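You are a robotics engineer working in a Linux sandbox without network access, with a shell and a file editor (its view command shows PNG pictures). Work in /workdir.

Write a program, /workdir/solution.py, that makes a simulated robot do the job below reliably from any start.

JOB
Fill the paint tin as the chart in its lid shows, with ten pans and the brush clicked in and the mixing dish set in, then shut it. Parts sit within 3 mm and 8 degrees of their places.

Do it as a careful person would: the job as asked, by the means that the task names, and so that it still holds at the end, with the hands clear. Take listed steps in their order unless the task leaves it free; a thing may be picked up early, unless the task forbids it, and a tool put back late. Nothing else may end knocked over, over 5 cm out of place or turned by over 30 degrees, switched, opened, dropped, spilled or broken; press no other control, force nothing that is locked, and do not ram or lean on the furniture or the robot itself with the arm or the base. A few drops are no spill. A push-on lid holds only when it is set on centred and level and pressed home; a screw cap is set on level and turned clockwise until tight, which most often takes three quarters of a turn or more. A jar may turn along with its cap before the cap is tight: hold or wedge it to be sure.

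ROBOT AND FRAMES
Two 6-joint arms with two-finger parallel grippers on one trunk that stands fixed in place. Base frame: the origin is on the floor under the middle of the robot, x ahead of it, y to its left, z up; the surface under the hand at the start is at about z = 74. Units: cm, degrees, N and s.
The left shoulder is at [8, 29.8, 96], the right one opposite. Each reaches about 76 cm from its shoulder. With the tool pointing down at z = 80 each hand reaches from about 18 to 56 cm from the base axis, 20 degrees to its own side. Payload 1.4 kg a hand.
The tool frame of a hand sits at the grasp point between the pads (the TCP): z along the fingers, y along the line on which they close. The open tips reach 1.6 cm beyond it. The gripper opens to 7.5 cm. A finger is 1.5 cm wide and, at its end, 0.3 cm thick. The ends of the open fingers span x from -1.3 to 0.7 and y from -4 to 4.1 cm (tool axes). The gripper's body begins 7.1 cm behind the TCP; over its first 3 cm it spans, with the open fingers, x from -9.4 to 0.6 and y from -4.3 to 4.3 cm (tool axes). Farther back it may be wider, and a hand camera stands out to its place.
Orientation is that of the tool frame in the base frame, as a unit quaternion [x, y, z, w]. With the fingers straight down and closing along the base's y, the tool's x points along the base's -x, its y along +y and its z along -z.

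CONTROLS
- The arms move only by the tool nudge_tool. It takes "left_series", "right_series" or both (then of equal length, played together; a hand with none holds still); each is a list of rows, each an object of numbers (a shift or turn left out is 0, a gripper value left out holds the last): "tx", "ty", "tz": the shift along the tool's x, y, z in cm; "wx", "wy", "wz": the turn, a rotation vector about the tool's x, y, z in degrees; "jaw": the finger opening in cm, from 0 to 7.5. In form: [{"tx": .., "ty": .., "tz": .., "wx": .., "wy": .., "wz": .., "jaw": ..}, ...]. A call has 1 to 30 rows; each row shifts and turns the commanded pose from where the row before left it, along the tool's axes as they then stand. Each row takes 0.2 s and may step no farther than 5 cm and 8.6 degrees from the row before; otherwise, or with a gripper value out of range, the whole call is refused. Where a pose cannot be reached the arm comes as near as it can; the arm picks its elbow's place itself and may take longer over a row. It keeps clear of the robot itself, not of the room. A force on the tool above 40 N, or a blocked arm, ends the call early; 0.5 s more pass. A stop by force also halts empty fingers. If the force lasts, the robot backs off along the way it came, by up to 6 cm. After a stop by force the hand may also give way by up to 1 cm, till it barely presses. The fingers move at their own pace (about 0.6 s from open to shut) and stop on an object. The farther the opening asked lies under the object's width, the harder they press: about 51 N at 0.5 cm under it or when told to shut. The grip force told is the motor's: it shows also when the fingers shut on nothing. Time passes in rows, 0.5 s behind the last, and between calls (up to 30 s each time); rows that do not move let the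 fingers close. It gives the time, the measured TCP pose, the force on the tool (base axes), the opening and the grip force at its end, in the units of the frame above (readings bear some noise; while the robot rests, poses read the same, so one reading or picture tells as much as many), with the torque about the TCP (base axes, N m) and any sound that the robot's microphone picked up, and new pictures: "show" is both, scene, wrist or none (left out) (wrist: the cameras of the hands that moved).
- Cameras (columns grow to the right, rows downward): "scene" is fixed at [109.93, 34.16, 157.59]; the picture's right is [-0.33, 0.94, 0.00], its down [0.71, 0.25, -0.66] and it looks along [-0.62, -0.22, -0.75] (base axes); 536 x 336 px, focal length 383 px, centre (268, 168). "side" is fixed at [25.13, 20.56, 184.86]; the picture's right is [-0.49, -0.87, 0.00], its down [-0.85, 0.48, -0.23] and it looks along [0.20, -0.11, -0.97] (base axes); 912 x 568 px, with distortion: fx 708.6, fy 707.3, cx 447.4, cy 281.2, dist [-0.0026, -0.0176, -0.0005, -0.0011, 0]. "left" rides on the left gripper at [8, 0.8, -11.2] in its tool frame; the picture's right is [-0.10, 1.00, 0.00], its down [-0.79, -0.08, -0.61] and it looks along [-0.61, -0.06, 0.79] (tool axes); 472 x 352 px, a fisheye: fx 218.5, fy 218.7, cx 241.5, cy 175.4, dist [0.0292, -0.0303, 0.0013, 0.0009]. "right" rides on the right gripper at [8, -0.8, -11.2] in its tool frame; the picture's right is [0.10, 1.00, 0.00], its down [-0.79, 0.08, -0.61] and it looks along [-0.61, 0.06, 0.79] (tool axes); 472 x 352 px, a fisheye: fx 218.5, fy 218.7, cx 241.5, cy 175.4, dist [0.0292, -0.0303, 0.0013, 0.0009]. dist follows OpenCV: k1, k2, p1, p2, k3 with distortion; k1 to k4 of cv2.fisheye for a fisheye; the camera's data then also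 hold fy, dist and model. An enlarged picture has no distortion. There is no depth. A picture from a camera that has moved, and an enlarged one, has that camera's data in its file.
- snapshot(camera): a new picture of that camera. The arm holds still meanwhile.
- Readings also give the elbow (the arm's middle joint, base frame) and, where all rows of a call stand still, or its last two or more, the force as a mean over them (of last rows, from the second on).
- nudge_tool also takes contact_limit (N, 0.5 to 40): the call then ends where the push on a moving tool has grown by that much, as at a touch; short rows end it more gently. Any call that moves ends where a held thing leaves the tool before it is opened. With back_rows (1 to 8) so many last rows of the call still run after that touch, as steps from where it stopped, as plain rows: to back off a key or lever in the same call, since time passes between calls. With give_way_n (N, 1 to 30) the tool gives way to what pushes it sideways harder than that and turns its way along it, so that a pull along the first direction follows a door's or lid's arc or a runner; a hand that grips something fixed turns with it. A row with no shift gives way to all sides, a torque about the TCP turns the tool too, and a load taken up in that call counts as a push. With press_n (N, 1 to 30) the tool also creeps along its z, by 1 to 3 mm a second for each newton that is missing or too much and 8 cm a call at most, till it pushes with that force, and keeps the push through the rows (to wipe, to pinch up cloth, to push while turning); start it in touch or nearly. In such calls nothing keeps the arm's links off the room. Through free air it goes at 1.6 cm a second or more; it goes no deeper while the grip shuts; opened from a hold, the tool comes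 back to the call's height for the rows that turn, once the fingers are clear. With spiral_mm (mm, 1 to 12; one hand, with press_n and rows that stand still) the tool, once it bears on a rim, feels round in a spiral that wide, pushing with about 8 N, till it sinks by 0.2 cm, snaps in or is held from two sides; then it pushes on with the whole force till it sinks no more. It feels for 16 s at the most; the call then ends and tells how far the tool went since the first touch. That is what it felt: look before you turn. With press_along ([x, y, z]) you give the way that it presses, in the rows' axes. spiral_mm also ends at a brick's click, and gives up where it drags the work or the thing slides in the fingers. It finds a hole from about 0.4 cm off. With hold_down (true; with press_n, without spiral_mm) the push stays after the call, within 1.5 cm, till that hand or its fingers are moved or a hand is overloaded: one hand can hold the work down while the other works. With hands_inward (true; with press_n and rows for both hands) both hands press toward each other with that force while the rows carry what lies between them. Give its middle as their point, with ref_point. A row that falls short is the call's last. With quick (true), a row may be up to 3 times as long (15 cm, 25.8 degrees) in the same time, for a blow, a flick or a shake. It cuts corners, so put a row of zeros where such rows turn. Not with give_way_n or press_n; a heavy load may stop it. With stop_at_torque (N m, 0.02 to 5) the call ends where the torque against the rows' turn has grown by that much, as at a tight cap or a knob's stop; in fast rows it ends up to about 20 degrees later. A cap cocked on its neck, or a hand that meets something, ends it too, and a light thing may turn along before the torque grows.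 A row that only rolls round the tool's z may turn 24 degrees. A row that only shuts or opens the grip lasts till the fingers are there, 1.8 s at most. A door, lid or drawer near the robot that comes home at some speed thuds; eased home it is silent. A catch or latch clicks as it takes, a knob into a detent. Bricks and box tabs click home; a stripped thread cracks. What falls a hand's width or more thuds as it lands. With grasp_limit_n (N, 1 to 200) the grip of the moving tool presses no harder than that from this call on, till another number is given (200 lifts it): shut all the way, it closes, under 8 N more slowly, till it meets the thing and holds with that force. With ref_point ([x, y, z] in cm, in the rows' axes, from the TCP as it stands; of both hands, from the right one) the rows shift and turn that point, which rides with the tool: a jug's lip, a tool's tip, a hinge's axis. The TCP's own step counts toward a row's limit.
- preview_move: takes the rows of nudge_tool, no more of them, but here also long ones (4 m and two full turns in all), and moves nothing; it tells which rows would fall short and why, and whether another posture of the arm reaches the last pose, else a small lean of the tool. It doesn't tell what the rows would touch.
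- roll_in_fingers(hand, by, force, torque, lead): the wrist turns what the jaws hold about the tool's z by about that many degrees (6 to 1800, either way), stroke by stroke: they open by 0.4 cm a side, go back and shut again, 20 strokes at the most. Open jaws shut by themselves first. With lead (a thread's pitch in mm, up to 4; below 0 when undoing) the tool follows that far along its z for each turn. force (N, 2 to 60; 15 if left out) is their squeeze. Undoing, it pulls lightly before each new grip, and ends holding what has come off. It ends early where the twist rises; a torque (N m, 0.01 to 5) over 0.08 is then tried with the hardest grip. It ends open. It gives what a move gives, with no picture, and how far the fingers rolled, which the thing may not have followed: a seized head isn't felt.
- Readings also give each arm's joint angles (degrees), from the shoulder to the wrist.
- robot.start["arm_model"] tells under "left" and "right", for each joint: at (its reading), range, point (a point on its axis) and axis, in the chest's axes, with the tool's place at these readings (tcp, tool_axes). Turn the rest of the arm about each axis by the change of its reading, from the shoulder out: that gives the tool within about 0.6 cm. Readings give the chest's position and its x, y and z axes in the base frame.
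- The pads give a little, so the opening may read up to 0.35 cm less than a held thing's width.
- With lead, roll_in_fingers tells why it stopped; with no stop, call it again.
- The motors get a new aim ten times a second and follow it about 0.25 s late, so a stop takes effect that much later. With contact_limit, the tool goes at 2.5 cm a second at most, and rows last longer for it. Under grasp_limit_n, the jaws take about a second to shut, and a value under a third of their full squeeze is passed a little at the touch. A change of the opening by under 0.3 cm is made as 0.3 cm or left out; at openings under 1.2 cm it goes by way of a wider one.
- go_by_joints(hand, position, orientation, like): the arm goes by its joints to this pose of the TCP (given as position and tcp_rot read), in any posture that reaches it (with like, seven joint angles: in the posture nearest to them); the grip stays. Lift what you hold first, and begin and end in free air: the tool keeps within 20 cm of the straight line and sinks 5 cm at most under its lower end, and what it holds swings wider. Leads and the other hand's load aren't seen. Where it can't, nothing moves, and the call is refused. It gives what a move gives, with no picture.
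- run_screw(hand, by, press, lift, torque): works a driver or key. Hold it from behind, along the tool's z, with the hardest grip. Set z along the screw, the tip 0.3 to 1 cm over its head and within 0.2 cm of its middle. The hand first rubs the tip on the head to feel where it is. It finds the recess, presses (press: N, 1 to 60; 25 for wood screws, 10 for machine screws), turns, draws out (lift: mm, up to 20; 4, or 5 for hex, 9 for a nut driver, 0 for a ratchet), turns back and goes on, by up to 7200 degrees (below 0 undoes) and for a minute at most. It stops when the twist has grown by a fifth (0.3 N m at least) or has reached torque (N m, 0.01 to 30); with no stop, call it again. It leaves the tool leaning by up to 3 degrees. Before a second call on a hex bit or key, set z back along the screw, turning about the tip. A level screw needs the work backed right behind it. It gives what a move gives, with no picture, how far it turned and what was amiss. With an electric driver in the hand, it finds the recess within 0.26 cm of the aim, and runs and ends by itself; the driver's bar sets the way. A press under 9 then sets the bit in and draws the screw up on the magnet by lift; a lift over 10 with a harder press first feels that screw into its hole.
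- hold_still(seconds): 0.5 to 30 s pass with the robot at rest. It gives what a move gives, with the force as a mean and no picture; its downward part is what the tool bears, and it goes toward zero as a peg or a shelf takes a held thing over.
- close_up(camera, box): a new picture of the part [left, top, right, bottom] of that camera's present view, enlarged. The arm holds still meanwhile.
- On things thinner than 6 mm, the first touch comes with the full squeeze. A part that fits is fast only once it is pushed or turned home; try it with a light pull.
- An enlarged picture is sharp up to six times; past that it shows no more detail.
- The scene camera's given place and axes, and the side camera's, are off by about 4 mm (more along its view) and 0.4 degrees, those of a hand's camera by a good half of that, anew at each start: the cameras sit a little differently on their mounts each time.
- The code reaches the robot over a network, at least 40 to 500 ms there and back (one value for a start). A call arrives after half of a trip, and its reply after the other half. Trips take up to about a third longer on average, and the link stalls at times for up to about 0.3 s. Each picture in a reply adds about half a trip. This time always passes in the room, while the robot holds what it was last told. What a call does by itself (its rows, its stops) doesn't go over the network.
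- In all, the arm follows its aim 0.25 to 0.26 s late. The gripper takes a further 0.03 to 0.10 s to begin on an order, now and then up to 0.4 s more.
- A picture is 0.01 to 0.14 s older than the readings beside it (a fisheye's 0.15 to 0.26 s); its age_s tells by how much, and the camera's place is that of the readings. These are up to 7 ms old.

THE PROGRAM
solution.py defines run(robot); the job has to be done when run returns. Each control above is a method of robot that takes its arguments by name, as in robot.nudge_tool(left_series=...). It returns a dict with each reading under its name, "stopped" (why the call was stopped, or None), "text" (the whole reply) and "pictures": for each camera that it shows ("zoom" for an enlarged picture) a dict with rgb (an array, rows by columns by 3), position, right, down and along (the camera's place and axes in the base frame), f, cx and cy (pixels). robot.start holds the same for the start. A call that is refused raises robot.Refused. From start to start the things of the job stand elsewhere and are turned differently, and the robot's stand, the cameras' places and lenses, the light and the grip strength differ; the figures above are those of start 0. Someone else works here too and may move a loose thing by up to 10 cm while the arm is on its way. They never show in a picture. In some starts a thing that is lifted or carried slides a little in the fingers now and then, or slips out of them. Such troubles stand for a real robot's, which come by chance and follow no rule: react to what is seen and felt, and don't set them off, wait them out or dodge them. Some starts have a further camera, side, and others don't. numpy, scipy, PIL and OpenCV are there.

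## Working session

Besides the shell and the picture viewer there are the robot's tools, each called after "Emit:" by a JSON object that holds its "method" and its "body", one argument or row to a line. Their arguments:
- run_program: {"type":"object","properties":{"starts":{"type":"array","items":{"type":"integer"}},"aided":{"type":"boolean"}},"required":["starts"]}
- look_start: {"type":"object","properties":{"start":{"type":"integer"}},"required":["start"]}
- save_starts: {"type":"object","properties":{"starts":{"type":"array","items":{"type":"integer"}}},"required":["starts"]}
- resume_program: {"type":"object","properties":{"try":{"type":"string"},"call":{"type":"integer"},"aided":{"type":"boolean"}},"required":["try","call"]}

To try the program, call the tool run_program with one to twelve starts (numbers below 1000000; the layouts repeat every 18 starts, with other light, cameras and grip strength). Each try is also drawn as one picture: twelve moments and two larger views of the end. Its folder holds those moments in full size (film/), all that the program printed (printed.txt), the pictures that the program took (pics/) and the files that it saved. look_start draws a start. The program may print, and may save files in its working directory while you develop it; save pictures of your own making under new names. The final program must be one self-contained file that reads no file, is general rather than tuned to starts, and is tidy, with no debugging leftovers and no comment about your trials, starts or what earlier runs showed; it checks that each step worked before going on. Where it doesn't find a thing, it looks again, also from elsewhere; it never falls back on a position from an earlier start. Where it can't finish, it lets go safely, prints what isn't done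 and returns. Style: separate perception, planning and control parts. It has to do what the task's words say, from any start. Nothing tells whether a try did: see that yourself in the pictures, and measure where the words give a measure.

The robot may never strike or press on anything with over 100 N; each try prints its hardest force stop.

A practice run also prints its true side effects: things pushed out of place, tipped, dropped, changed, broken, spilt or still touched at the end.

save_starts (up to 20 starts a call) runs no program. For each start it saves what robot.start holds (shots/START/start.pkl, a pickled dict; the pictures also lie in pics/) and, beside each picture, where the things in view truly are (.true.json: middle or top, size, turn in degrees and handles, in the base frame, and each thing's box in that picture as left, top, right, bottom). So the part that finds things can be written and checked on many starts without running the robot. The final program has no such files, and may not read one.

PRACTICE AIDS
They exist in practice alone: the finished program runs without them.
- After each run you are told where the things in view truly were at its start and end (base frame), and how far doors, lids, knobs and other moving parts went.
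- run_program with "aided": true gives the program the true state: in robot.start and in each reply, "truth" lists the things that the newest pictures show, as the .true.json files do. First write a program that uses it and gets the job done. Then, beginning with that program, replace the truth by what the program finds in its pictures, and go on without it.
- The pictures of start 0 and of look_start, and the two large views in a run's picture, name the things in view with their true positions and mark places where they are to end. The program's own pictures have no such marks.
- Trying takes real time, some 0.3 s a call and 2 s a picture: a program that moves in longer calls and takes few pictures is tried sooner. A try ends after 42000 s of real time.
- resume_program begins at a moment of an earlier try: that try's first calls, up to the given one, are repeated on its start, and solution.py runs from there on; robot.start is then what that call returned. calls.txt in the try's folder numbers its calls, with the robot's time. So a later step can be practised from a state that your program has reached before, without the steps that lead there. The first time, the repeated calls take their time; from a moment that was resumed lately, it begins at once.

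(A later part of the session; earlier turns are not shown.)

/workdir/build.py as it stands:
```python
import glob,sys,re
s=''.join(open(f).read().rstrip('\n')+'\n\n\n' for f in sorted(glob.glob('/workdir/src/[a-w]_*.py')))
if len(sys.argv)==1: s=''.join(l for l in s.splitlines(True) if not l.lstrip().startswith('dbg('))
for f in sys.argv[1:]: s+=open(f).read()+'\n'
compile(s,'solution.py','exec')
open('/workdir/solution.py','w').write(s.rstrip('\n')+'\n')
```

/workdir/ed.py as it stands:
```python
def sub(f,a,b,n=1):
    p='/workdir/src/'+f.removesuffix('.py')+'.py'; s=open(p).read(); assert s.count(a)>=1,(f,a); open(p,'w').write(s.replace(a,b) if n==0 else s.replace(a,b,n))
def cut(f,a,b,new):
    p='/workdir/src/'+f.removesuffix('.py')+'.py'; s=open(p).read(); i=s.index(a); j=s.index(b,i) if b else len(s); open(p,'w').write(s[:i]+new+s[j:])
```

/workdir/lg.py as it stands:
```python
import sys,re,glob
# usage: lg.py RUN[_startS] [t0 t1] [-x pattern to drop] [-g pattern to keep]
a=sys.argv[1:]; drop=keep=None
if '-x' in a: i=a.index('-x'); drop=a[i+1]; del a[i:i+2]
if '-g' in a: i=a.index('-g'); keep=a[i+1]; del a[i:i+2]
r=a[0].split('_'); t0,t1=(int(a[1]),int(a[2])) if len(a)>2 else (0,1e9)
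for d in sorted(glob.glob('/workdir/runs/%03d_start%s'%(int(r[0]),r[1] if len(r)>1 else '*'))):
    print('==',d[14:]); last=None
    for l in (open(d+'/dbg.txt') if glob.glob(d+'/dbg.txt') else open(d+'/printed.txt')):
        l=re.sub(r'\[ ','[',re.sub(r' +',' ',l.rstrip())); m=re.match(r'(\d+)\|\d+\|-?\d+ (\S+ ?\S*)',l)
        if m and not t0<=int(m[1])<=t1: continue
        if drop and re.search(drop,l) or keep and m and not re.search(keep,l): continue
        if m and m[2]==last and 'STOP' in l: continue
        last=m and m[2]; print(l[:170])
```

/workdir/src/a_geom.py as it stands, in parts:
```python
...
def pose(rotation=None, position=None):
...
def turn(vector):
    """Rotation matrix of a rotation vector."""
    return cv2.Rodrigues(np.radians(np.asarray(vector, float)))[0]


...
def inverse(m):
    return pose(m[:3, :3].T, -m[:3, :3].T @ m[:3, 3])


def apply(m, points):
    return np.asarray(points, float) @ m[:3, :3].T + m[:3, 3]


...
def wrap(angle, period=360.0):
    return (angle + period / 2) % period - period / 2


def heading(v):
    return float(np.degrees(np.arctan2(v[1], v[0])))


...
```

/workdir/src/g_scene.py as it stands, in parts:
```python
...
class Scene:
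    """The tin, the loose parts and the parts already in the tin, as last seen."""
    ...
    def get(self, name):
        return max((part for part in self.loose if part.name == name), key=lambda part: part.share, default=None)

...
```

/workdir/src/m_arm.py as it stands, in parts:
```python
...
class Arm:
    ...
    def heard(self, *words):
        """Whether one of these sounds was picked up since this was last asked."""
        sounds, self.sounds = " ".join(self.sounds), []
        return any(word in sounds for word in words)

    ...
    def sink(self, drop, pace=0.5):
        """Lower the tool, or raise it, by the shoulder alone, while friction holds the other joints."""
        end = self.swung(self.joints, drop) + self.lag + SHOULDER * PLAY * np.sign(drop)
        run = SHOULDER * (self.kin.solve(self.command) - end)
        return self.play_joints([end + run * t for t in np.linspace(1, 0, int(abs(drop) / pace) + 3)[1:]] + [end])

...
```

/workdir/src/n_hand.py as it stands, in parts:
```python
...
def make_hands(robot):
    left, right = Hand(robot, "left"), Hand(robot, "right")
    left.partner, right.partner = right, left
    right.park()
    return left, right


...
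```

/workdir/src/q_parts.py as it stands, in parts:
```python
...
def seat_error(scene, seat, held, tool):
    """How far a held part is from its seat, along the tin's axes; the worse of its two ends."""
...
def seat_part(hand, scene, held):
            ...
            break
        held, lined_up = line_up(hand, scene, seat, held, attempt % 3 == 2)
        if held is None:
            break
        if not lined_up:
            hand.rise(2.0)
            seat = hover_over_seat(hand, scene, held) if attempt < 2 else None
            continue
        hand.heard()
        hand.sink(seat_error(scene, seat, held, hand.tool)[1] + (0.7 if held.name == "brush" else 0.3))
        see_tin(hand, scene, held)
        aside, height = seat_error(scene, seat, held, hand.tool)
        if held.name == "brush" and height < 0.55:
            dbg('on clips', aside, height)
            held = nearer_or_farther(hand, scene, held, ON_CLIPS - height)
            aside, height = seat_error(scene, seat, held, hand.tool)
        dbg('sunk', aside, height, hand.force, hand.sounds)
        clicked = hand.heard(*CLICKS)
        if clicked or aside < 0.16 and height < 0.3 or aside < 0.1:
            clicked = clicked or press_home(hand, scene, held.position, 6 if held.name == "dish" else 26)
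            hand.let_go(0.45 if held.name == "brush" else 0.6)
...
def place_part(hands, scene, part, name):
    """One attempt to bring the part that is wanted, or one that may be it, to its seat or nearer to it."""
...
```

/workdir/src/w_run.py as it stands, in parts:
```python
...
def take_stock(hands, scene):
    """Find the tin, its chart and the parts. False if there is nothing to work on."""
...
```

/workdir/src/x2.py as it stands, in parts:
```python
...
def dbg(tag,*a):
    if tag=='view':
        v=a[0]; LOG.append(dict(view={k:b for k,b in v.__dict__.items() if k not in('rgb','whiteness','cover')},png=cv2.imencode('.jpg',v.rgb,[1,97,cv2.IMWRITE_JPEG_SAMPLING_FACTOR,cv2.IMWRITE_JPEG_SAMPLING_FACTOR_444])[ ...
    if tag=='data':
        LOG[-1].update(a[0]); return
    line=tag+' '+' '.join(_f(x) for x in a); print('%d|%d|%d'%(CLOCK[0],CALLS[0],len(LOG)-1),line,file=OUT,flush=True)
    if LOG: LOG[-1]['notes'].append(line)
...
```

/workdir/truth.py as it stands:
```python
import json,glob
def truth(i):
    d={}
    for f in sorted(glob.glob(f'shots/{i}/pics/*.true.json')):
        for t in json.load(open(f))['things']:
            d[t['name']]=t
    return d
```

```bash
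cd /workdir && python3 lg.py 32_4 1491 1560 | cut -c1-140; python3 lg.py 32_3 1027 1127 -g "sunk|clips|held|astride|grip" | cut -c1-140; cat sv.py
```

```text
== 032_start4
1491|958|281 see tin (1.00 203 [-0.04 0.28 0.05 1.86 0.3 0.19] [-0.39])
1491|959|282 seated dish (0.84 [-0.07 0.1 0.03 -0.44 1.05 -0.2 ])
1491|959|282 DONE dish True False
1491|959|282 PART brush 0 brush [63.52 42.62 76.71]
1503|963|283 hover brush ((brush 0.95)) [-0.05 0.2 0.04 1.33 0.04 1. ]
1503|963|283 plan 3.85 18 -16 0.90 True
1507|965|284 aim (0.91 0.90 [63.32 42.27 76.83])
1510|967|285 aim (0.90 0.62 [63.27 42.3 76.79])
1512|969|286 astride (0.84 [0.06 -0.22 -0.27] 0.79)
1514|970|286 gripped 0.72 52.60
1523|975|287 see tin (0.97 310 [-0.23 -0.06 0.11 -0.52 0.24 -0.53] [0.23])
1526|976|287 line up 0.09
1526|977|288 held (0.90 [0.06 0.01 0. -0.07 0. 0.95])
1526|978|289 see tin (0.95 301 [0. -0.28 -0.2 -0.14 -0.12 0.22] [0.31])
1529|980|290 see tin (0.97 301 [0.08 -0.03 -0.11 -0.16 -0.05 0.04] [0.36])
1529|980|290 sunk 0.22 1.03 [-8.6 3.8 5.2] ()
1536|983|290 line up 0.02
1536|984|291 held (0.79 [0.02 -0.06 -0. 0.41 -0. 0.24])
1536|985|292 see tin (0.96 303 [-0.09 0.03 0.09 0.28 0.03 -0.02] [0.2])
1539|987|293 see tin (0.97 304 [0.1 0.02 -0.08 -0.17 -0.07 -0.06] [0.25])
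1539|987|293 sunk 0.16 0.97 [-8.1 2.4 5.3] ()
1545|990|293 line up 0.14
1545|991|294 held (0.88 [-0. 0.07 -0.02 1.53 0. -0.27])
1545|992|295 see tin (0.96 303 [-0.05 -0.03 0.1 0.15 0.06 0.05] [0.24])
1548|993|295 line up 0.10
1551|994|295 line up 0.07
1553|995|295 line up 0.11
1556|996|295 line up 0.03
1556|997|296 held (0.87 [0.01 -0. 0. -0.1 0. 0.04])
1556|998|297 see tin (0.96 302 [-0.04 -0.01 0.02 -0.18 0.06 -0.03] [0.38])
1559|1000|298 see tin (0.97 303 [0.1 0.08 -0.13 -0. -0.1 -0.05] [0.28])
1559|1000|298 sunk 0.21 1.05 [-7.5 2.2 5.9] ()
== 032_start3
1042|704|216 astride (0.88 [0.01 -0.19 -0.03] 0.74)
1043|705|216 gripped 0.78 52.70
1054|712|218 held (0.97 [0.01 -0.09 0. 0.38 0. 0.39])
1067|719|220 held (0.92 [-0. -0. 0. -0.09 0. -0.11])
1070|722|222 held (0.91 [-0. -0. 0. -0.02 0. -0.01])
1073|725|224 held (0.92 [0. -0. 0. -0.14 0. -0.02])
1075|728|226 sunk 0.13 0.56 [-5.1 0.9 7.9] ()
1081|732|227 held (0.95 [-0. 0.01 0. 0.76 -0. 0.06])
1084|735|229 held (0.92 [-0. 0. 0. 0.12 -0. 0.04])
1088|738|231 held (0.86 [0. -0. 0. -0.05 0. -0.02])
1090|741|233 sunk 0.13 0.55 [-4.6 1.8 9. ] ()
1096|745|234 held (0.91 [0. -0.03 0.1 -1.06 0. -0.16])
1099|748|236 sunk 0.17 0.66 [-5.2 0.9 8.9] ()
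1105|752|237 held (0.92 [-0. 0. 0. 0.68 -0. 0.05])
1107|755|239 sunk 0.17 0.62 [-4. 0.3 7.9] ()
1113|759|240 held (0.94 [0. 0. 0. 0.44 0. 0.04])
1119|763|242 held (0.90 [-0. 0. 0. 0.26 -0. 0.07])
1122|766|244 on clips 0.11 0.07
1122|766|244 sunk 0.09 0.12 [-1.9 0.7 4.3] (heard: snap)
from dev import *
import sys
def load(r):
    r=str(r).split('_'); return pickle.load(open(glob.glob('/workdir/runs/%03d_start%s'%(int(r[0]),r[1] if len(r)>1 else '*'))[0]+'/log.pkl','rb'))
if __name__=='__main__':
    L=load(sys.argv[1]); ids=[int(i) for i in sys.argv[2:]]
    ims=[]
    for i in ids:
        im=unkeep(L[i]).rgb[:,:,::-1]; S=330 if len(ids)>4 else 472
        o=np.zeros((S,S,3),np.uint8); k=S/max(im.shape[:2]); im=cv2.resize(im,None,fx=k,fy=k,interpolation=cv2.INTER_AREA); o[:im.shape[0],:im.shape[1]]=im[:S,:S]; ims.append(o)
    mont(ims,4 if len(ids)>4 else len(ids),'v/m.png',[str(i) for i in ids])
```

```bash
cd /workdir && python3 sv.py 32_4 286 288 290 293; cat crop.py; sed -n 1,60p src/c_shapes.py
```

```text
from dev import *
from sv import load
import sys
# crop.py RUN_start:idx[:cx,cy,half] ...  -> enlarged crops
ims=[]; cache={}
for a in sys.argv[1:]:
    p=a.split(':'); L=cache.get(p[0]) or cache.setdefault(p[0],load(p[0])); im=unkeep(L[int(p[1])]).rgb[:,:,::-1]
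    if len(p)>2:
        x,y,h=map(int,p[2].split(',')); im=im[max(y-h,0):y+h,max(x-h,0):x+h]
    k=440/max(im.shape[:2]); im=cv2.resize(im,None,fx=k,fy=k,interpolation=cv2.INTER_CUBIC); o=np.zeros((440,440,3),np.uint8); o[:im.shape[0],:im.shape[1]]=im[:440,:440]
    ims.append((255*(o/255)**0.75).astype(np.uint8))
mont(ims,3,'v/m.png',sys.argv[1:])
# =============================================================================
# Perception: the shapes of the tin, the parts and the fingers
# =============================================================================

# Tin frame: origin under the middle of its base, x toward the dish, y toward the lid.
TIN_HALF = np.array([8.9, 5.9])
TIN_FLOOR, RIB_TOP, CLIP_TOP, TIN_RIM, CHART_Z = 0.3, 0.6, 1.1, 1.3, 0.475
LID_Y, LID_FLOOR, LID_TOP = 11.81, 0.73, 2.6
LABEL_HALF = np.array([6.25, 3.75])
CELLS = [(-6.8 + 2.2 * i, y) for y in (2.7, -2.7) for i in range(5)]
DISH_SEAT = shift(5.8, 0, TIN_FLOOR + 0.55)
BRUSH_SEAT = shift(-2.4, 0, TIN_FLOOR + 0.45) @ spin(z=-90)
HINGE = shift(0, 5.9, TIN_RIM)

# Part frames: origin in the middle, y along the length, z up when seated.
PAN_HALF = np.array([0.95, 1.5, 0.5])
PAINT_HALF = np.array([0.85, 1.4])
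DISH_HALF = np.array([1.5, 4.2, 0.55])
BRUSH_HALF = np.array([0.45, 5.2, 0.45])
ALONG = np.array([0.0, 1.0, 0.0])

TIP_Z = 1.6
TABLE_Z = 74.0
LYING_Z = TABLE_Z + 1.2


def lid_frame(raised):
    """Carries the flat-open lid, in the tin's frame, to where it is when raised by an angle."""
    return HINGE @ spin(x=raised) @ inverse(HINGE)


def chart_edges():
    edges = Edges()
    for x, y in CELLS:
        for a, b, out in rectangle_sides([x - 0.01, LID_Y + y, CHART_Z], 0.902, 1.695, 0.25):
            edges.add(a, b, out, 5 if out[0] else 3)
    return edges


CHART_EDGES = chart_edges()


def tray_edges(eye, centre, half_x, half_y, free_slope):
    """The border of a tray's white floor, where the tray's own wall does not hide it."""
    edges = Edges()
    for a, b, out in rectangle_sides(centre, half_x, half_y, 0.8):
        slope = (eye - a) @ out / max(eye[2] - a[2], 1e-3)
        edges.add(a, b, -out, 30 if out[0] else 44, float(slope < free_slope))
    return edges


def tin_edges(eye, extra):
    """The open tin; extra holds how far the lid is raised."""
    lid = lid_frame(extra[0])
    lid_eye = apply(inverse(lid), eye)
    chart = CHART_EDGES + tray_edges(lid_eye, [0, LID_Y, CHART_Z], 8.32, 5.313, 0.25)
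    return tray_edges(eye, [0, 0, TIN_FLOOR], 8.595, 5.586, 0.05) + chart.placed(lid)


def label_edges(eye, extra):
```

View /workdir/v/m.png

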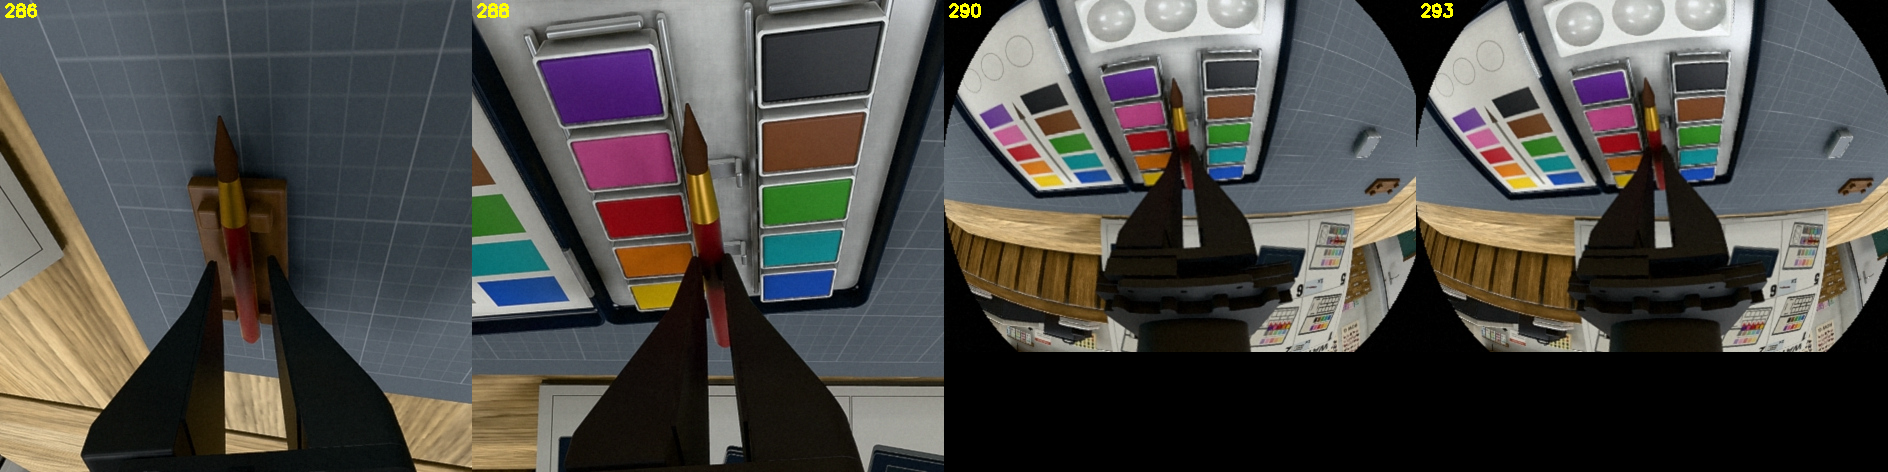

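```bash
cd /workdir && python3 sm.py 31 | grep -o "bru@[0-9]* [^ ]*"; for r in 30_0 30_15 31_0 31_15 31_2 32_1 32_3 32_4 32_5; do d=runs/0${r%_*}_start${r#*_}; f=$d/dbg.txt; [ -f $f ] || f=$d/printed.txt; echo == $r; awk '/PART brush/{p=1} /DONE brush/{if(p)print; p=0} p' $f | grep -E " plan |astride|sunk|clips|DONE" | cut -d' ' -f2- | sed 's/  */ /g' | cut -c1-48 | tr '\n' '|' | cut -c1-900; echo; done; sed -n '/def handle_edges/,/def finger_edges/p' src/c_shapes.py
```

```text
== 30_0

== 30_15

== 31_0
plan 4.06 -3 16 0.90 True|astride (0.84 [-0.06 0.08 0.1 ] 0.52)|sunk 0.15 0.63 [-2.1 1. 7.3] ()|on clips 0.02 -0.20|sunk 0.10 0.12 [-5. 0.8 4.2] ()|DONE brush True True|

== 31_15
plan 3.34 4 16 0.90 True|astride (0.83 [ 0.05 -0.11 -0.01] 0.44)|on clips 0.03 0.19|sunk 0.07 0.12 [-3.7 2. 4.2] ()|DONE brush True True|

== 31_2
plan 3.44 4 16 0.90 True|astride (0.81 [ 0.03 0.09 -0.03] 0.34)|plan 0.26 11 0 0.90 True|plan 2.35 -10 0 0.90 True|astride (0.76 [-0.02 -0.24 0.31] 0.74)|plan 0.12 4 0 0.90 True|astride (0.82 [ 0.06 0.09 -0. ] 0.34)|plan 0.10 4 0 0.90 True|astride (0.86 [-0.12 0.09 0.02] 0.69)|plan 0.14 4 0 0.90 True|astride (0.84 [ 1. -0.1 1.85] 0.93)|plan 2.17 18 0 0.90 True|astride (0.77 [0.03 0.49 0.04] 1.93)|on clips 0.05 0.18|sunk 0.05 0.12 [-2.2 1.1 7. ] ()|DONE brush True True|

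== 32_1
plan 0.03 4 0 0.90 True|astride (0.79 [-0.19 -0.11 -0.3 ] 0.37)|sunk 0.47 1.06 [-2.6 0.4 19.8] ()|sunk 0.40 1.07 [-3.6 2. 20.2] ()|sunk 0.36 1.05 [-3.4 0.7 18.3] ()|sunk 0.43 1.17 [-2.5 1.4 19.7] ()|sunk 0.42 1.05 [-3.4 1.4 20.6] ()|sunk 0.36 1.07 [-4.3 0.9 20.6] ()|sunk 0.46 1.11 [-2.5 1.5 20.6] ()|plan 0.08 4 0 0.90 True|astride (0.92 [-0.15 -0.07 -0.08] 0.53)|sunk 0.31 0.79 [-2.4 0.9 15.3] ()|on clips 0.08 0.02|sunk 0.12 0.12 [-2.7 -0.1 10.3] ()|DONE brush True True|

== 32_3
plan 5.94 -10 20 0.90 True|astride (0.88 [ 0.01 -0.19 -0.03] 0.74)|sunk 0.13 0.56 [-5.1 0.9 7.9] ()|sunk 0.13 0.55 [-4.6 1.8 9. ] ()|sunk 0.17 0.66 [-5.2 0.9 8.9] ()|sunk 0.17 0.62 [-4. 0.3 7.9] ()|on clips 0.11 0.07|sunk 0.09 0.12 [-1.9 0.7 4.3] (heard: snap)|DONE brush True True|

== 32_4
plan 3.85 18 -16 0.90 True|astride (0.84 [ 0.06 -0.22 -0.27] 0.79)|sunk 0.22 1.03 [-8.6 3.8 5.2] ()|sunk 0.16 0.97 [-8.1 2.4 5.3] ()|sunk 0.21 1.05 [-7.5 2.2 5.9] ()|sunk 0.17 0.92 [-7.8 2.3 6.1] ()|sunk 0.10 0.91 [-8. 2.9 5.5] ()|sunk 0.21 1.02 [-8. 3. 6.5] ()|sunk 0.25 1.02 [-3.8 1.3 6.1] ()|plan 0.18 11 0 0.90 True|astride (0.79 [ 0.06 0.15 -0.08] 0.58)|sunk 0.27 0.79 [ 7.7 -3.3 7.4] ()|on clips 0.09 0.23|sunk 0.16 0.12 [-8.7 3.2 3. ] ()|DONE brush True True|

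== 32_5
plan 3.44 11 -16 0.90 True|astride (0.82 [-0.01 0.01 -0.44] 0.60)|sunk 0.30 0.92 [-4.4 2.6 8.1] ()|sunk 0.15 0.86 [-5.4 2.7 8.5] ()|on clips 0.09 0.23|sunk 0.02 0.12 [-6.2 2. 5.1] ()|DONE brush True True|

def handle_edges(eye, extra):
    """The brush's handle; extra holds how much thicker than they are handle and ferrule seem."""
    profile = np.array([(-5.2, 0.28), (-4.7, 0.44), (1.85, 0.44)]) + [0, extra[0]]
    return brush_edges(eye, profile, 5) + ring_edges(eye, -5.2, 0.26, 1, np.interp(eye[1], (-13, -7), (-0.7, 0.96)))


def ferrule_edges(eye, extra):
    profile = np.array([(1.85, 0.44), (3.45, 0.3)]) + [0, extra[1]]
    return brush_edges(eye, profile, 5)


def ferrule_ends(eye, extra):
    return ring_edges(eye, 1.85, 0.44, 1) + ring_edges(eye, 3.45, 0.3, -1)


def hair_edges(eye, extra):
    return brush_edges(eye, [(4.0, 0.335), (5.1, 0.045)], 7)


def finger_edges(jaw, eye):Traceback (most recent call last):
  File "/workdir/sm.py", line 6, in <module>
    for l in open(d+'/dbg.txt'):
             ~~~~^^^^^^^^^^^^^^
FileNotFoundError: [Errno 2] No such file or directory: '/workdir/runs/031_start0/dbg.txt'
```

```bash
cd /workdir && python3 - <<'E'
from truth import truth
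T=truth(4)
for k in ('pocket brush','paint tin','brush rest'): print(T.get(k))
E
sed -n '/def brush_edges/,/def handle_edges/p' src/c_shapes.py; python3 crop.py 32_4:288:240,190,90 32_4:291:240,190,90 32_4:282 32_3:218 32_3:236 32_5:180
```

```text
{'name': 'pocket brush', 'centre': [63.1, 42.1, 75.8], 'size': [10.4, 0.9, 0.9], 'yaw': -90.0, 'tilt': 0, 'foot_top_z': [75.4, 76.3], 'box': [615, 248, 651, 281]}
{'name': 'paint tin', 'centre': [51.7, 12.9, 75.4], 'size': [17.8, 11.8, 1.3], 'yaw': -170.0, 'tilt': 0, 'foot_top_z': [74.8, 76.1], 'box': [440, 270, 544, 368]}
{'name': 'brush rest', 'centre': [63.1, 42.9, 75.4], 'size': [7.0, 3.2, 1.2], 'yaw': -90.0, 'tilt': 0, 'foot_top_z': [74.8, 76.0], 'box': [616, 247, 652, 280]}
def brush_edges(eye, profile, count):
    """The outline of a stretch of the brush; profile lists (place along it, radius) pairs."""
    edges = Edges()
    across = np.cross(ALONG, unit(eye * [1, 0, 1]))
    for (y0, r0), (y1, r1) in zip(profile, profile[1:]):
        for side in (-across, across):
            start, end = ALONG * y0 + r0 * side, ALONG * y1 + r1 * side
            trim = 0.12 * unit(end - start)
            edges.add(start + trim, end - trim, -side, max(2, round(count * (y1 - y0))))
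    return edges


def ring_edges(eye, place, radius, inward, nearness=0.96):
    """A stretch of the ring round the brush at a place along it; nearness is 1 on the eye's side."""
    edges = Edges()
    toward = unit(eye * [1, 0, 1])
    middle, run = ALONG * place + nearness * radius * toward, 0.5 * radius * np.cross(ALONG, toward)
    edges.add(middle - run, middle + run, inward * ALONG, 6, 2.0)
    return edges


def handle_edges(eye, extra):
```

View /workdir/v/m.png

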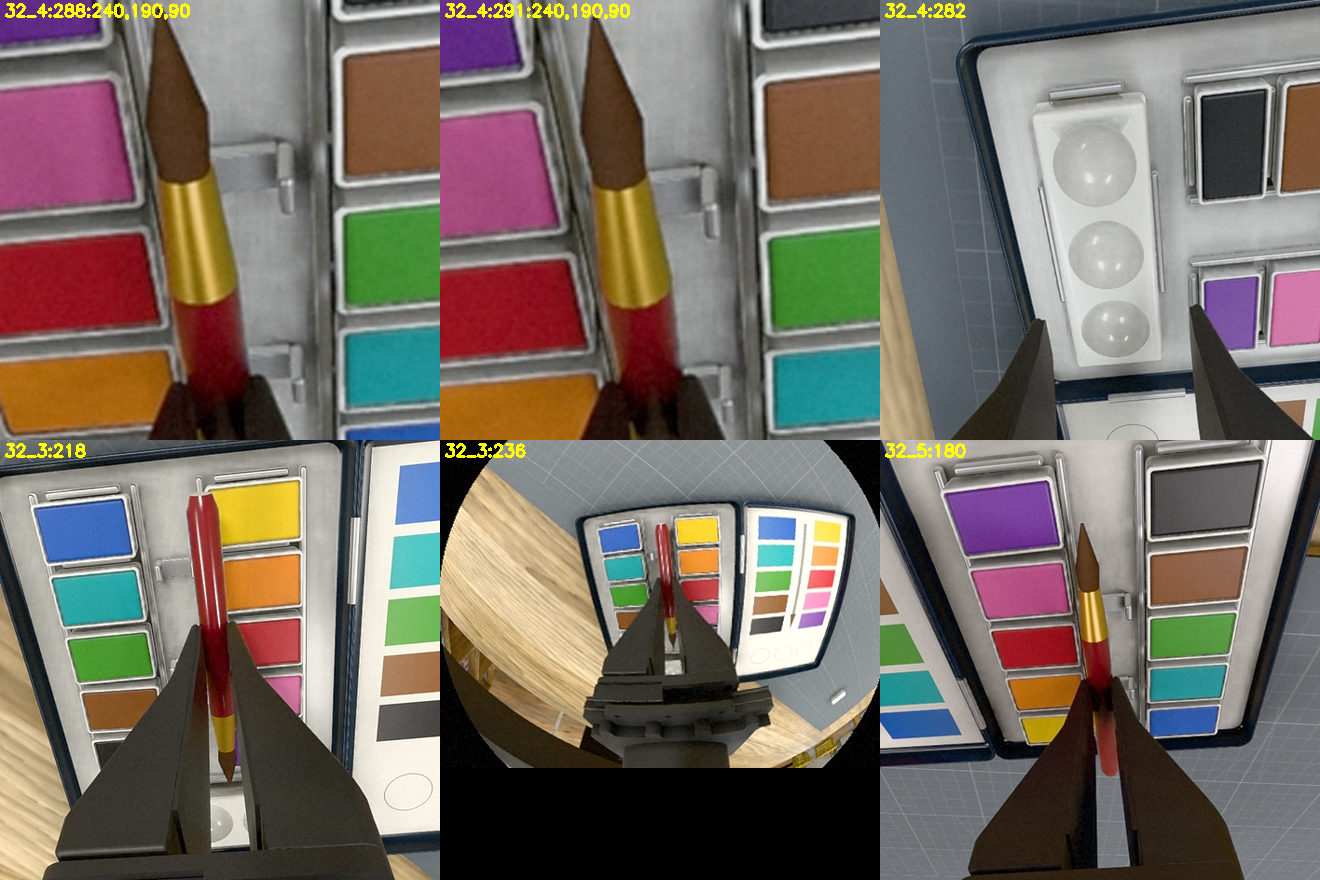

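```bash
cd /workdir && cat >> src/x2.py <<'E'

def TRUE(hand,scene,held):
    r=SPY.r.nudge_tool(**{hand.side+'_series':[{}]},show='both'); T={**SPY.truth,**{t['name']:t for t in r.get('truth',[])}}
    t=T['paint tin']; m=pose(turn([0,0,t['yaw']]),np.array(t['centre'])-[0,0,.6])
    b=[v for k,v in T.items() if held.name in k.split()[:1]+[{'pocket':'brush','mixing':'dish'}.get(k.split()[0])] and 'rest' not in k][0]
    e=inverse(scene.tin)@hand.tool@held.pose
    return 'true',apply(inverse(m),b['centre']),wrap(b['yaw']-t['yaw'],180),b['tilt'],t['tilt'],'est',e[:3,3],round(wrap(heading(e[:3,1 if held.name=='brush' else 0]),180),1),round(np.degrees(e[2,1]),1),'held',held.position
E
python3 - <<'E'
from ed import *
sub('q_parts',"""        hand.heard()
        hand.sink(seat""","""        dbg('TRUE0', *TRUE(hand, scene, held))
        hand.heard()
        hand.sink(seat""")
sub('q_parts',"""        aside, height = seat_error(scene, seat, held, hand.tool)
        if held.name""","""        dbg('TRUE1', *TRUE(hand, scene, held))
        aside, height = seat_error(scene, seat, held, hand.tool)
        if held.name""")
E
cat > e.py <<'E'
def run(robot):
    hands, scene = make_hands(robot), Scene()
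    take_stock(hands, scene)
    for _ in range(2):
        if 'brush' not in scene.seated: place_part(hands, scene, scene.get('brush'), 'brush')
E
python3 build.py e.py src/x2.py
```

```text
(no output)
```

Emit:
{"method": "run_program", "body": {
  "starts": [1,3,4,5],
  "aided": true
}}

```text
start 1: the program crashed; ended at 107 s after 76 calls; force stops 0; side effects: none; picture: runs/035_start1/film.png
truly, at the start (base frame, cm): paint tin middle [31.2, 26.7, 75.4], turned 45.0 degrees; mixing dish middle [15.8, 64.7, 75.3], turned 59.0 degrees; yellow paint pan middle [32.7, 53.4, 75.3], turned 112.0 degrees; orange paint pan middle [52.2, 25.1, 75.3], turned 36.0 degrees; red paint pan middle [11.3, 45.8, 75.3], turned -145.0 degrees; pink paint pan middle [51.5, 6.3, 75.3], turned 147.0 degrees; purple paint pan middle [14.6, 55.9, 75.3], turned 131.0 degrees; blue paint pan middle [44.2, 12.3, 75.3], turned 122.0 degrees; teal paint pan middle [66.6, 26.4, 75.3], turned 21.0 degrees; green paint pan middle [12.2, 51.9, 75.3], turned -122.0 degrees; brown paint pan middle [54.6, 38.2, 75.3], turned -179.0 degrees; black paint pan middle [19.6, 55.9, 75.3], turned 144.0 degrees; pocket brush middle [25.2, 64.5, 75.8], turned -46.0 degrees; paint tin lid middle [22.9, 35.0, 75.4], turned to 180.0 degrees (shut 0.0, open 180.0); grey work mat middle [43.9, 33.6, 74.4], turned -46.0 degrees; grey paint pan middle [27.7, 50.3, 75.3], turned -35.0 degrees
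truly, at the end (base frame, cm): paint tin middle [31.2, 26.7, 75.4], turned 45.0 degrees; mixing dish middle [15.8, 64.7, 75.3], turned 59.0 degrees; yellow paint pan middle [32.7, 53.4, 75.3], turned 112.0 degrees; orange paint pan middle [52.2, 25.1, 75.3], turned 36.0 degrees; red paint pan middle [11.3, 45.8, 75.3], turned -145.0 degrees; pink paint pan middle [51.5, 6.3, 75.3], turned 147.0 degrees; purple paint pan middle [14.6, 55.9, 75.3], turned 131.0 degrees; blue paint pan middle [44.2, 12.3, 75.3], turned 122.0 degrees; teal paint pan middle [66.6, 26.4, 75.3], turned 21.0 degrees; green paint pan middle [12.2, 51.9, 75.3], turned -122.0 degrees; brown paint pan middle [54.6, 38.2, 75.3], turned -179.0 degrees; black paint pan middle [19.6, 55.9, 75.3], turned 144.0 degrees; pocket brush middle [25.2, 64.5, 75.8], turned -46.0 degrees; grey paint pan middle [27.7, 50.3, 75.3], turned -35.0 degrees; paint tin lid middle [22.9, 35.0, 75.4], turned to 180.0 degrees (shut 0.0, open 180.0); brush rest middle [24.6, 65.1, 75.4], turned -46.0 degrees
truly, parts that move: paint tin lid turns from 0 (shut) to 180 (open) degrees: 180 at the start, 180 to 180 on the way, 180 at the end
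Traceback (most recent call last):
  File "solution.py", line 2711, in run
    try: _run(SPY)
         ~~~~^^^^^
  File "solution.py", line 2679, in run
    if 'brush' not in scene.seated: place_part(hands, scene, scene.get('brush'), 'brush')
                                    ~~~~~~~~~~^^^^^^^^^^^^^^^^^^^^^^^^^^^^^^^^^^^^^^^^^^^
  File "solution.py", line 2378, in place_part
    hand = best_hand(hands, scene, part)
  File "solution.py", line 2080, in best_hand
    return min(hands, key=lambda hand: plan_grasp(hand.kin, scene, within_reach(hand.kin, scene, part))[0])
  File "solution.py", line 2080, in <lambda>
    return min(hands, key=lambda hand: plan_grasp(hand.kin, scene, within_reach(hand.kin, scene, part))[0])
                                                                   ~~~~~~~~~~~~^^^^^^^^^^^^^^^^^^^^^^^
  File "solution.py", line 1536, in within_reach
    if part.apart(kin.shoulder) < 60.0 or np.isfinite(plan_grasp(kin, scene, part)[0]):
       ^^^^^^^^^^
AttributeError: 'NoneType' object has no attribute 'apart'

start 3: the program ran to its end; ended at 114 s after 91 calls; force stops 0; side effects: none; picture: runs/035_start3/film.png
truly, at the start (base frame, cm): paint tin middle [41.1, 19.2, 75.4], turned -133.0 degrees; mixing dish middle [57.8, 46.3, 75.3], turned -148.0 degrees; yellow paint pan middle [48.9, 52.1, 75.3], turned -2.0 degrees; orange paint pan middle [53.2, -21.2, 75.3], turned -132.0 degrees; red paint pan middle [62.5, 21.8, 75.3], turned -78.0 degrees; pink paint pan middle [40.7, -8.1, 75.2], turned 141.0 degrees; purple paint pan middle [62.0, 27.3, 75.3], turned -163.0 degrees; blue paint pan middle [46.0, -4.0, 75.3], turned 126.0 degrees; teal paint pan middle [61.8, -19.7, 75.3], turned -134.0 degrees; green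 paint pan middle [50.8, 42.5, 75.3], turned 55.0 degrees; brown paint pan middle [62.0, -9.6, 75.3], turned 105.0 degrees; black paint pan middle [45.0, 45.8, 75.3], turned 76.0 degrees; pocket brush middle [64.2, 50.2, 75.8], turned -90.0 degrees; grey paint pan middle [56.1, 38.3, 75.3], turned -80.0 degrees; white paint pan middle [48.6, -14.8, 75.3], turned -91.0 degrees; paint tin lid middle [49.8, 11.2, 75.4], turned to 180.0 degrees (shut 0.0, open 180.0)
truly, at the end (base frame, cm): paint tin middle [41.1, 19.2, 75.4], turned -133.0 degrees; mixing dish middle [57.8, 46.3, 75.3], turned -148.0 degrees; yellow paint pan middle [48.9, 52.1, 75.3], turned -2.0 degrees; orange paint pan middle [53.2, -21.2, 75.3], turned -132.0 degrees; red paint pan middle [62.5, 21.8, 75.3], turned -78.0 degrees; pink paint pan middle [40.7, -8.1, 75.2], turned 142.0 degrees; purple paint pan middle [62.0, 27.3, 75.3], turned -163.0 degrees; blue paint pan middle [46.0, -4.0, 75.3], turned 126.0 degrees; teal paint pan middle [61.8, -19.7, 75.3], turned -134.0 degrees; green paint pan middle [50.8, 42.5, 75.3], turned 55.0 degrees; brown paint pan middle [62.0, -9.6, 75.3], turned 105.0 degrees; black paint pan middle [45.0, 45.8, 75.3], turned 76.0 degrees; pocket brush middle [42.7, 20.9, 75.9], turned -133.0 degrees; paint tin lid middle [49.8, 11.2, 75.4], turned to 180.0 degrees (shut 0.0, open 180.0); grey work mat middle [56.0, 15.0, 74.4], turned -90.0 degrees; grey paint pan middle [56.1, 38.3, 75.3], turned -80.0 degrees
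truly, parts that move: paint tin lid turns from 0 (shut) to 180 (open) degrees: 180 at the start, 180 to 180 on the way, 180 at the end

start 4: the program ran to its end; ended at 250 s after 181 calls; force stops 0; side effects: none; picture: runs/035_start4/film.png
truly, at the start (base frame, cm): paint tin middle [51.7, 12.9, 75.4], turned -170.0 degrees; mixing dish middle [62.6, 27.9, 75.3], turned -6.0 degrees; yellow paint pan middle [52.7, 43.0, 75.3], turned -101.0 degrees; orange paint pan middle [56.0, -31.4, 75.3], turned -120.0 degrees; red paint pan middle [66.7, 17.4, 75.3], turned 180.0 degrees; pink paint pan middle [43.0, -8.6, 75.3], turned -30.0 degrees; purple paint pan middle [42.7, 41.7, 75.3], turned 143.0 degrees; blue paint pan middle [39.7, -14.1, 75.3], turned -53.0 degrees; teal paint pan middle [66.0, -13.3, 75.3], turned 157.0 degrees; green paint pan middle [46.9, 44.3, 75.3], turned 10.0 degrees; brown paint pan middle [57.3, -8.0, 75.3], turned -87.0 degrees; black paint pan middle [59.7, 50.1, 75.3], turned -30.0 degrees; pocket brush middle [63.1, 42.1, 75.8], turned -90.0 degrees; white paint pan middle [47.1, -22.8, 75.3], turned -92.0 degrees; grey paint pan middle [54.9, 30.2, 75.3], turned -80.0 degrees; brush rest middle [63.1, 42.9, 75.4], turned -90.0 degrees
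truly, at the end (base frame, cm): paint tin middle [51.7, 12.9, 75.4], turned -170.0 degrees; mixing dish middle [62.6, 27.9, 75.3], turned -6.0 degrees; yellow paint pan middle [52.7, 43.0, 75.3], turned -101.0 degrees; orange paint pan middle [56.0, -31.4, 75.3], turned -120.0 degrees; red paint pan middle [66.7, 17.4, 75.3], turned 180.0 degrees; pink paint pan middle [43.0, -8.6, 75.3], turned -30.0 degrees; purple paint pan middle [42.7, 41.7, 75.3], turned 143.0 degrees; blue paint pan middle [39.7, -14.1, 75.3], turned -53.0 degrees; teal paint pan middle [66.0, -13.3, 75.3], turned 157.0 degrees; green paint pan middle [46.9, 44.3, 75.3], turned 10.0 degrees; brown paint pan middle [57.3, -8.0, 75.3], turned -87.0 degrees; black paint pan middle [59.7, 50.1, 75.3], turned -30.0 degrees; pocket brush middle [54.2, 13.3, 75.8], turned -171.0 degrees; grey work mat middle [54.7, 7.0, 74.4], turned -90.0 degrees; paint tin lid middle [53.7, 1.2, 75.4], turned to 180.0 degrees (shut 0.0, open 180.0); grey paint pan middle [54.9, 30.2, 75.3], turned -80.0 degrees
truly, parts that move: paint tin lid turns from 0 (shut) to 180 (open) degrees: 180 at the start, 180 to 180 on the way, 180 at the end

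start 5: the program ran to its end; ended at 85 s after 72 calls; force stops 0; side effects: none; picture: runs/035_start5/film.png
truly, at the start (base frame, cm): paint tin middle [39.6, 10.4, 75.4], turned -171.0 degrees; mixing dish middle [56.0, 48.1, 75.3], turned 96.0 degrees; yellow paint pan middle [58.2, 42.7, 75.3], turned 145.0 degrees; orange paint pan middle [60.0, -0.2, 75.3], turned 130.0 degrees; red paint pan middle [55.8, 32.6, 75.3], turned -98.0 degrees; pink paint pan middle [47.7, -31.9, 75.3], turned 121.0 degrees; purple paint pan middle [48.4, 42.5, 75.3], turned -23.0 degrees; blue paint pan middle [41.2, -11.1, 75.3], turned 148.0 degrees; teal paint pan middle [61.7, -7.8, 75.3], turned -93.0 degrees; green paint pan middle [47.6, 34.2, 75.3], turned -1.0 degrees; brown paint pan middle [56.9, -23.1, 75.3], turned -47.0 degrees; black paint pan middle [42.2, 38.3, 75.3], turned 57.0 degrees; pocket brush middle [63.7, 39.8, 75.8], turned -91.0 degrees; white paint pan middle [46.5, -24.7, 75.3], turned -93.0 degrees; grey paint pan middle [55.3, 28.1, 75.3], turned -81.0 degrees; brush rest middle [63.7, 40.6, 75.4], turned -91.0 degrees
truly, at the end (base frame, cm): paint tin middle [39.6, 10.4, 75.4], turned -171.0 degrees; mixing dish middle [56.0, 48.1, 75.3], turned 96.0 degrees; yellow paint pan middle [58.2, 42.7, 75.3], turned 145.0 degrees; orange paint pan middle [60.0, -0.2, 75.3], turned 130.0 degrees; red paint pan middle [55.8, 32.6, 75.3], turned -98.0 degrees; pink paint pan middle [47.7, -31.9, 75.3], turned 121.0 degrees; purple paint pan middle [48.4, 42.5, 75.3], turned -23.0 degrees; blue paint pan middle [41.2, -11.1, 75.3], turned 148.0 degrees; teal paint pan middle [61.7, -7.8, 75.3], turned -93.0 degrees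; green paint pan middle [47.6, 34.2, 75.3], turned -1.0 degrees; brown paint pan middle [56.9, -23.1, 75.3], turned -47.0 degrees; black paint pan middle [42.2, 38.3, 75.3], turned 57.0 degrees; pocket brush middle [63.6, 39.9, 75.8], turned -92.0 degrees; brush rest middle [63.6, 40.7, 75.4], turned -92.0 degrees; grey paint pan middle [55.3, 28.1, 75.3], turned -81.0 degrees; paint box leaflet middle [82.3, 26.4, 87.3], turned -89.0 degrees
truly, parts that move: paint tin lid turns from 0 (shut) to 180 (open) degrees: 180 at the start, 180 to 180 on the way, 180 at the end
```

```bash
cd /workdir && python3 lg.py 35_1 -g "MISS|tin" | cut -c1-150; python3 lg.py 35_5 50 100 -x "spot" | cut -c1-150;  python3 lg.py 35_3 -g "TRUE|astride|plan|DONE|gripped|sunk" | cut -c1-150; python3 lg.py 35_4 -g "TRUE1|astride|plan|DONE|gripped|sunk" | cut -c1-150
```

```text
== 035_start1
24|18|3 tin None
29|22|5 tin None
39|28|7 tin None
45|32|9 tin None
53|38|11 tin None
58|42|13 tin None
63|46|15 tin None
69|50|17 tin (0.96 394 [30.24 27.37 74.6 ])
74|54|19 tin (0.87 397 [31.81 27.18 75.2 ])
84|60|21 tin (0.92 170 [32.94 29.53 78.05])
89|64|23 tin None
95|68|25 tin None
100|72|27 tin None
105|76|29 tin None
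== 035_start5
50|48|21 hover brush ((brush 0.97) (yellow 0.89)) [0.16 1.06 -0.17 0.53 -0.01 0.87]
50|48|21 plan 3.59 11 -16 0.90 True
54|50|22 aim (0.92 0.23 [63.86 39.87 76.39])
56|52|23 aim (0.92 0.35 [63.79 39.85 76.32])
59|54|24 astride (0.87 [-0.01 0.11 -0.23] 0.57)
60|55|24 gripped 0.00 43.70
67|61|25 hover brush ((brush 0.96) (yellow 0.79)) [0.12 0.08 0.28 -0.12 0.01 -0.31]
67|61|25 plan 5.75 18 -16 0.90 True
71|63|26 aim (0.93 0.77 [63.66 39.7 76.49])
76|66|27 aim (0.90 0.25 [63.6 39.82 76.52])
78|68|28 astride (0.88 [-0. -0.09 0.01] 0.30)
80|69|28 gripped 0.00 45.50
== 035_start3
52|46|19 plan 6.06 -10 20 0.90 True
69|57|24 astride (0.86 [-0. -0.03 -0.04] 0.09)
71|58|24 gripped 0.78 53.60
92|72|29 TRUE0 true [-2.52 0.8 2.5 ] 0.00 19 0 est [-2.47 0.74 2.33] -0.20 -0.50 held [-1.08 -0.01 1.46]
95|74|30 TRUE1 true [-2.4 0.23 1.5 ] 0.00 20 0 est [-2.31 0.25 1.34] -0.30 -0.00 held [-1.08 -0.01 1.46]
95|74|30 sunk 0.15 0.59 [-5.2 0.2 8.9] ()
102|79|32 TRUE0 true [-2.66 0.94 2.9 ] 0.00 17 0 est [-2.62 0.88 2.69] -0.20 0.00 held [-1.07 -0.02 1.46]
106|81|33 TRUE1 true [-2.33 0.01 1.1 ] 0.00 20 0 est [-2.31 -0.04 0.86] -0.10 1.10 held [-1.07 -0.02 1.46]
106|81|33 sunk 0.06 0.12 [-3. 0.9 6.2] (heard: snap)
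113|87|35 DONE brush True True
== 035_start4
60|53|24 plan 3.89 18 -16 0.90 True
71|59|27 astride (0.79 [-0.15 -0.25 -0.47] 0.86)
73|60|27 gripped 0.75 52.50
101|76|33 TRUE1 true [-2.83 0.09 1.1 ] 0.00 3 0 est [-2.58 -0.01 1.12] 0.00 -0.20 held [0.59 -0.01 1.2 ]
101|76|33 sunk 0.31 0.12 [-2.9 0.8 4.3] ()
129|93|40 TRUE1 true [-2.94 0.01 1.1 ] 0.00 3 0 est [-2.58 -0.03 1.27] 0.20 -0.30 held [0.65 0.01 1.04]
129|93|40 sunk 0.44 0.12 [-7. 2.7 5.2] ()
144|103|45 TRUE1 true [-2.93 0.11 1.1 ] 0.00 2 0 est [-2.52 -0.02 1.26] 0.00 -0.20 held [0.68 0.01 1.01]
144|103|45 sunk 0.40 0.12 [-2.3 0.9 6.2] ()
167|116|50 TRUE1 true [-3.04 0.03 1.1 ] 0.00 2 0 est [-2.61 -0.05 1.29] 0.40 -0.50 held [0.68 0.03 0.99]
167|116|50 sunk 0.50 0.12 [-4.9 0.4 4.6] ()
187|128|55 TRUE1 true [-2.93 0.11 1.1 ] 0.00 1 0 est [-2.56 -0.03 1.25] 0.10 -0.20 held [0.67 0.01 0.97]
187|128|55 sunk 0.44 0.12 [-7.2 1.7 5.7] ()
222|148|62 TRUE1 true [-3.02 0.13 1.1 ] -1.00 2 0 est [-2.58 -0.05 1.28] 0.10 -0.70 held [0.67 0.04 0.95]
222|148|62 sunk 0.50 0.12 [-4.6 2. 4.9] ()
237|158|67 TRUE1 true [-2.32 0.1 1. ] -1.00 0 0 est [-2.44 -0.06 0.81] 0.50 -0.30 held [0.35 0.03 1.52]
237|158|67 sunk 0.05 0.12 [-7.1 3. 4.2] ()
249|167|69 DONE brush True True
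```

```bash
cd /workdir && python3 crop.py 35_5:23 35_5:24 35_5:28 35_4:27 35_1:17 35_1:19
```

```text
(no output)
```

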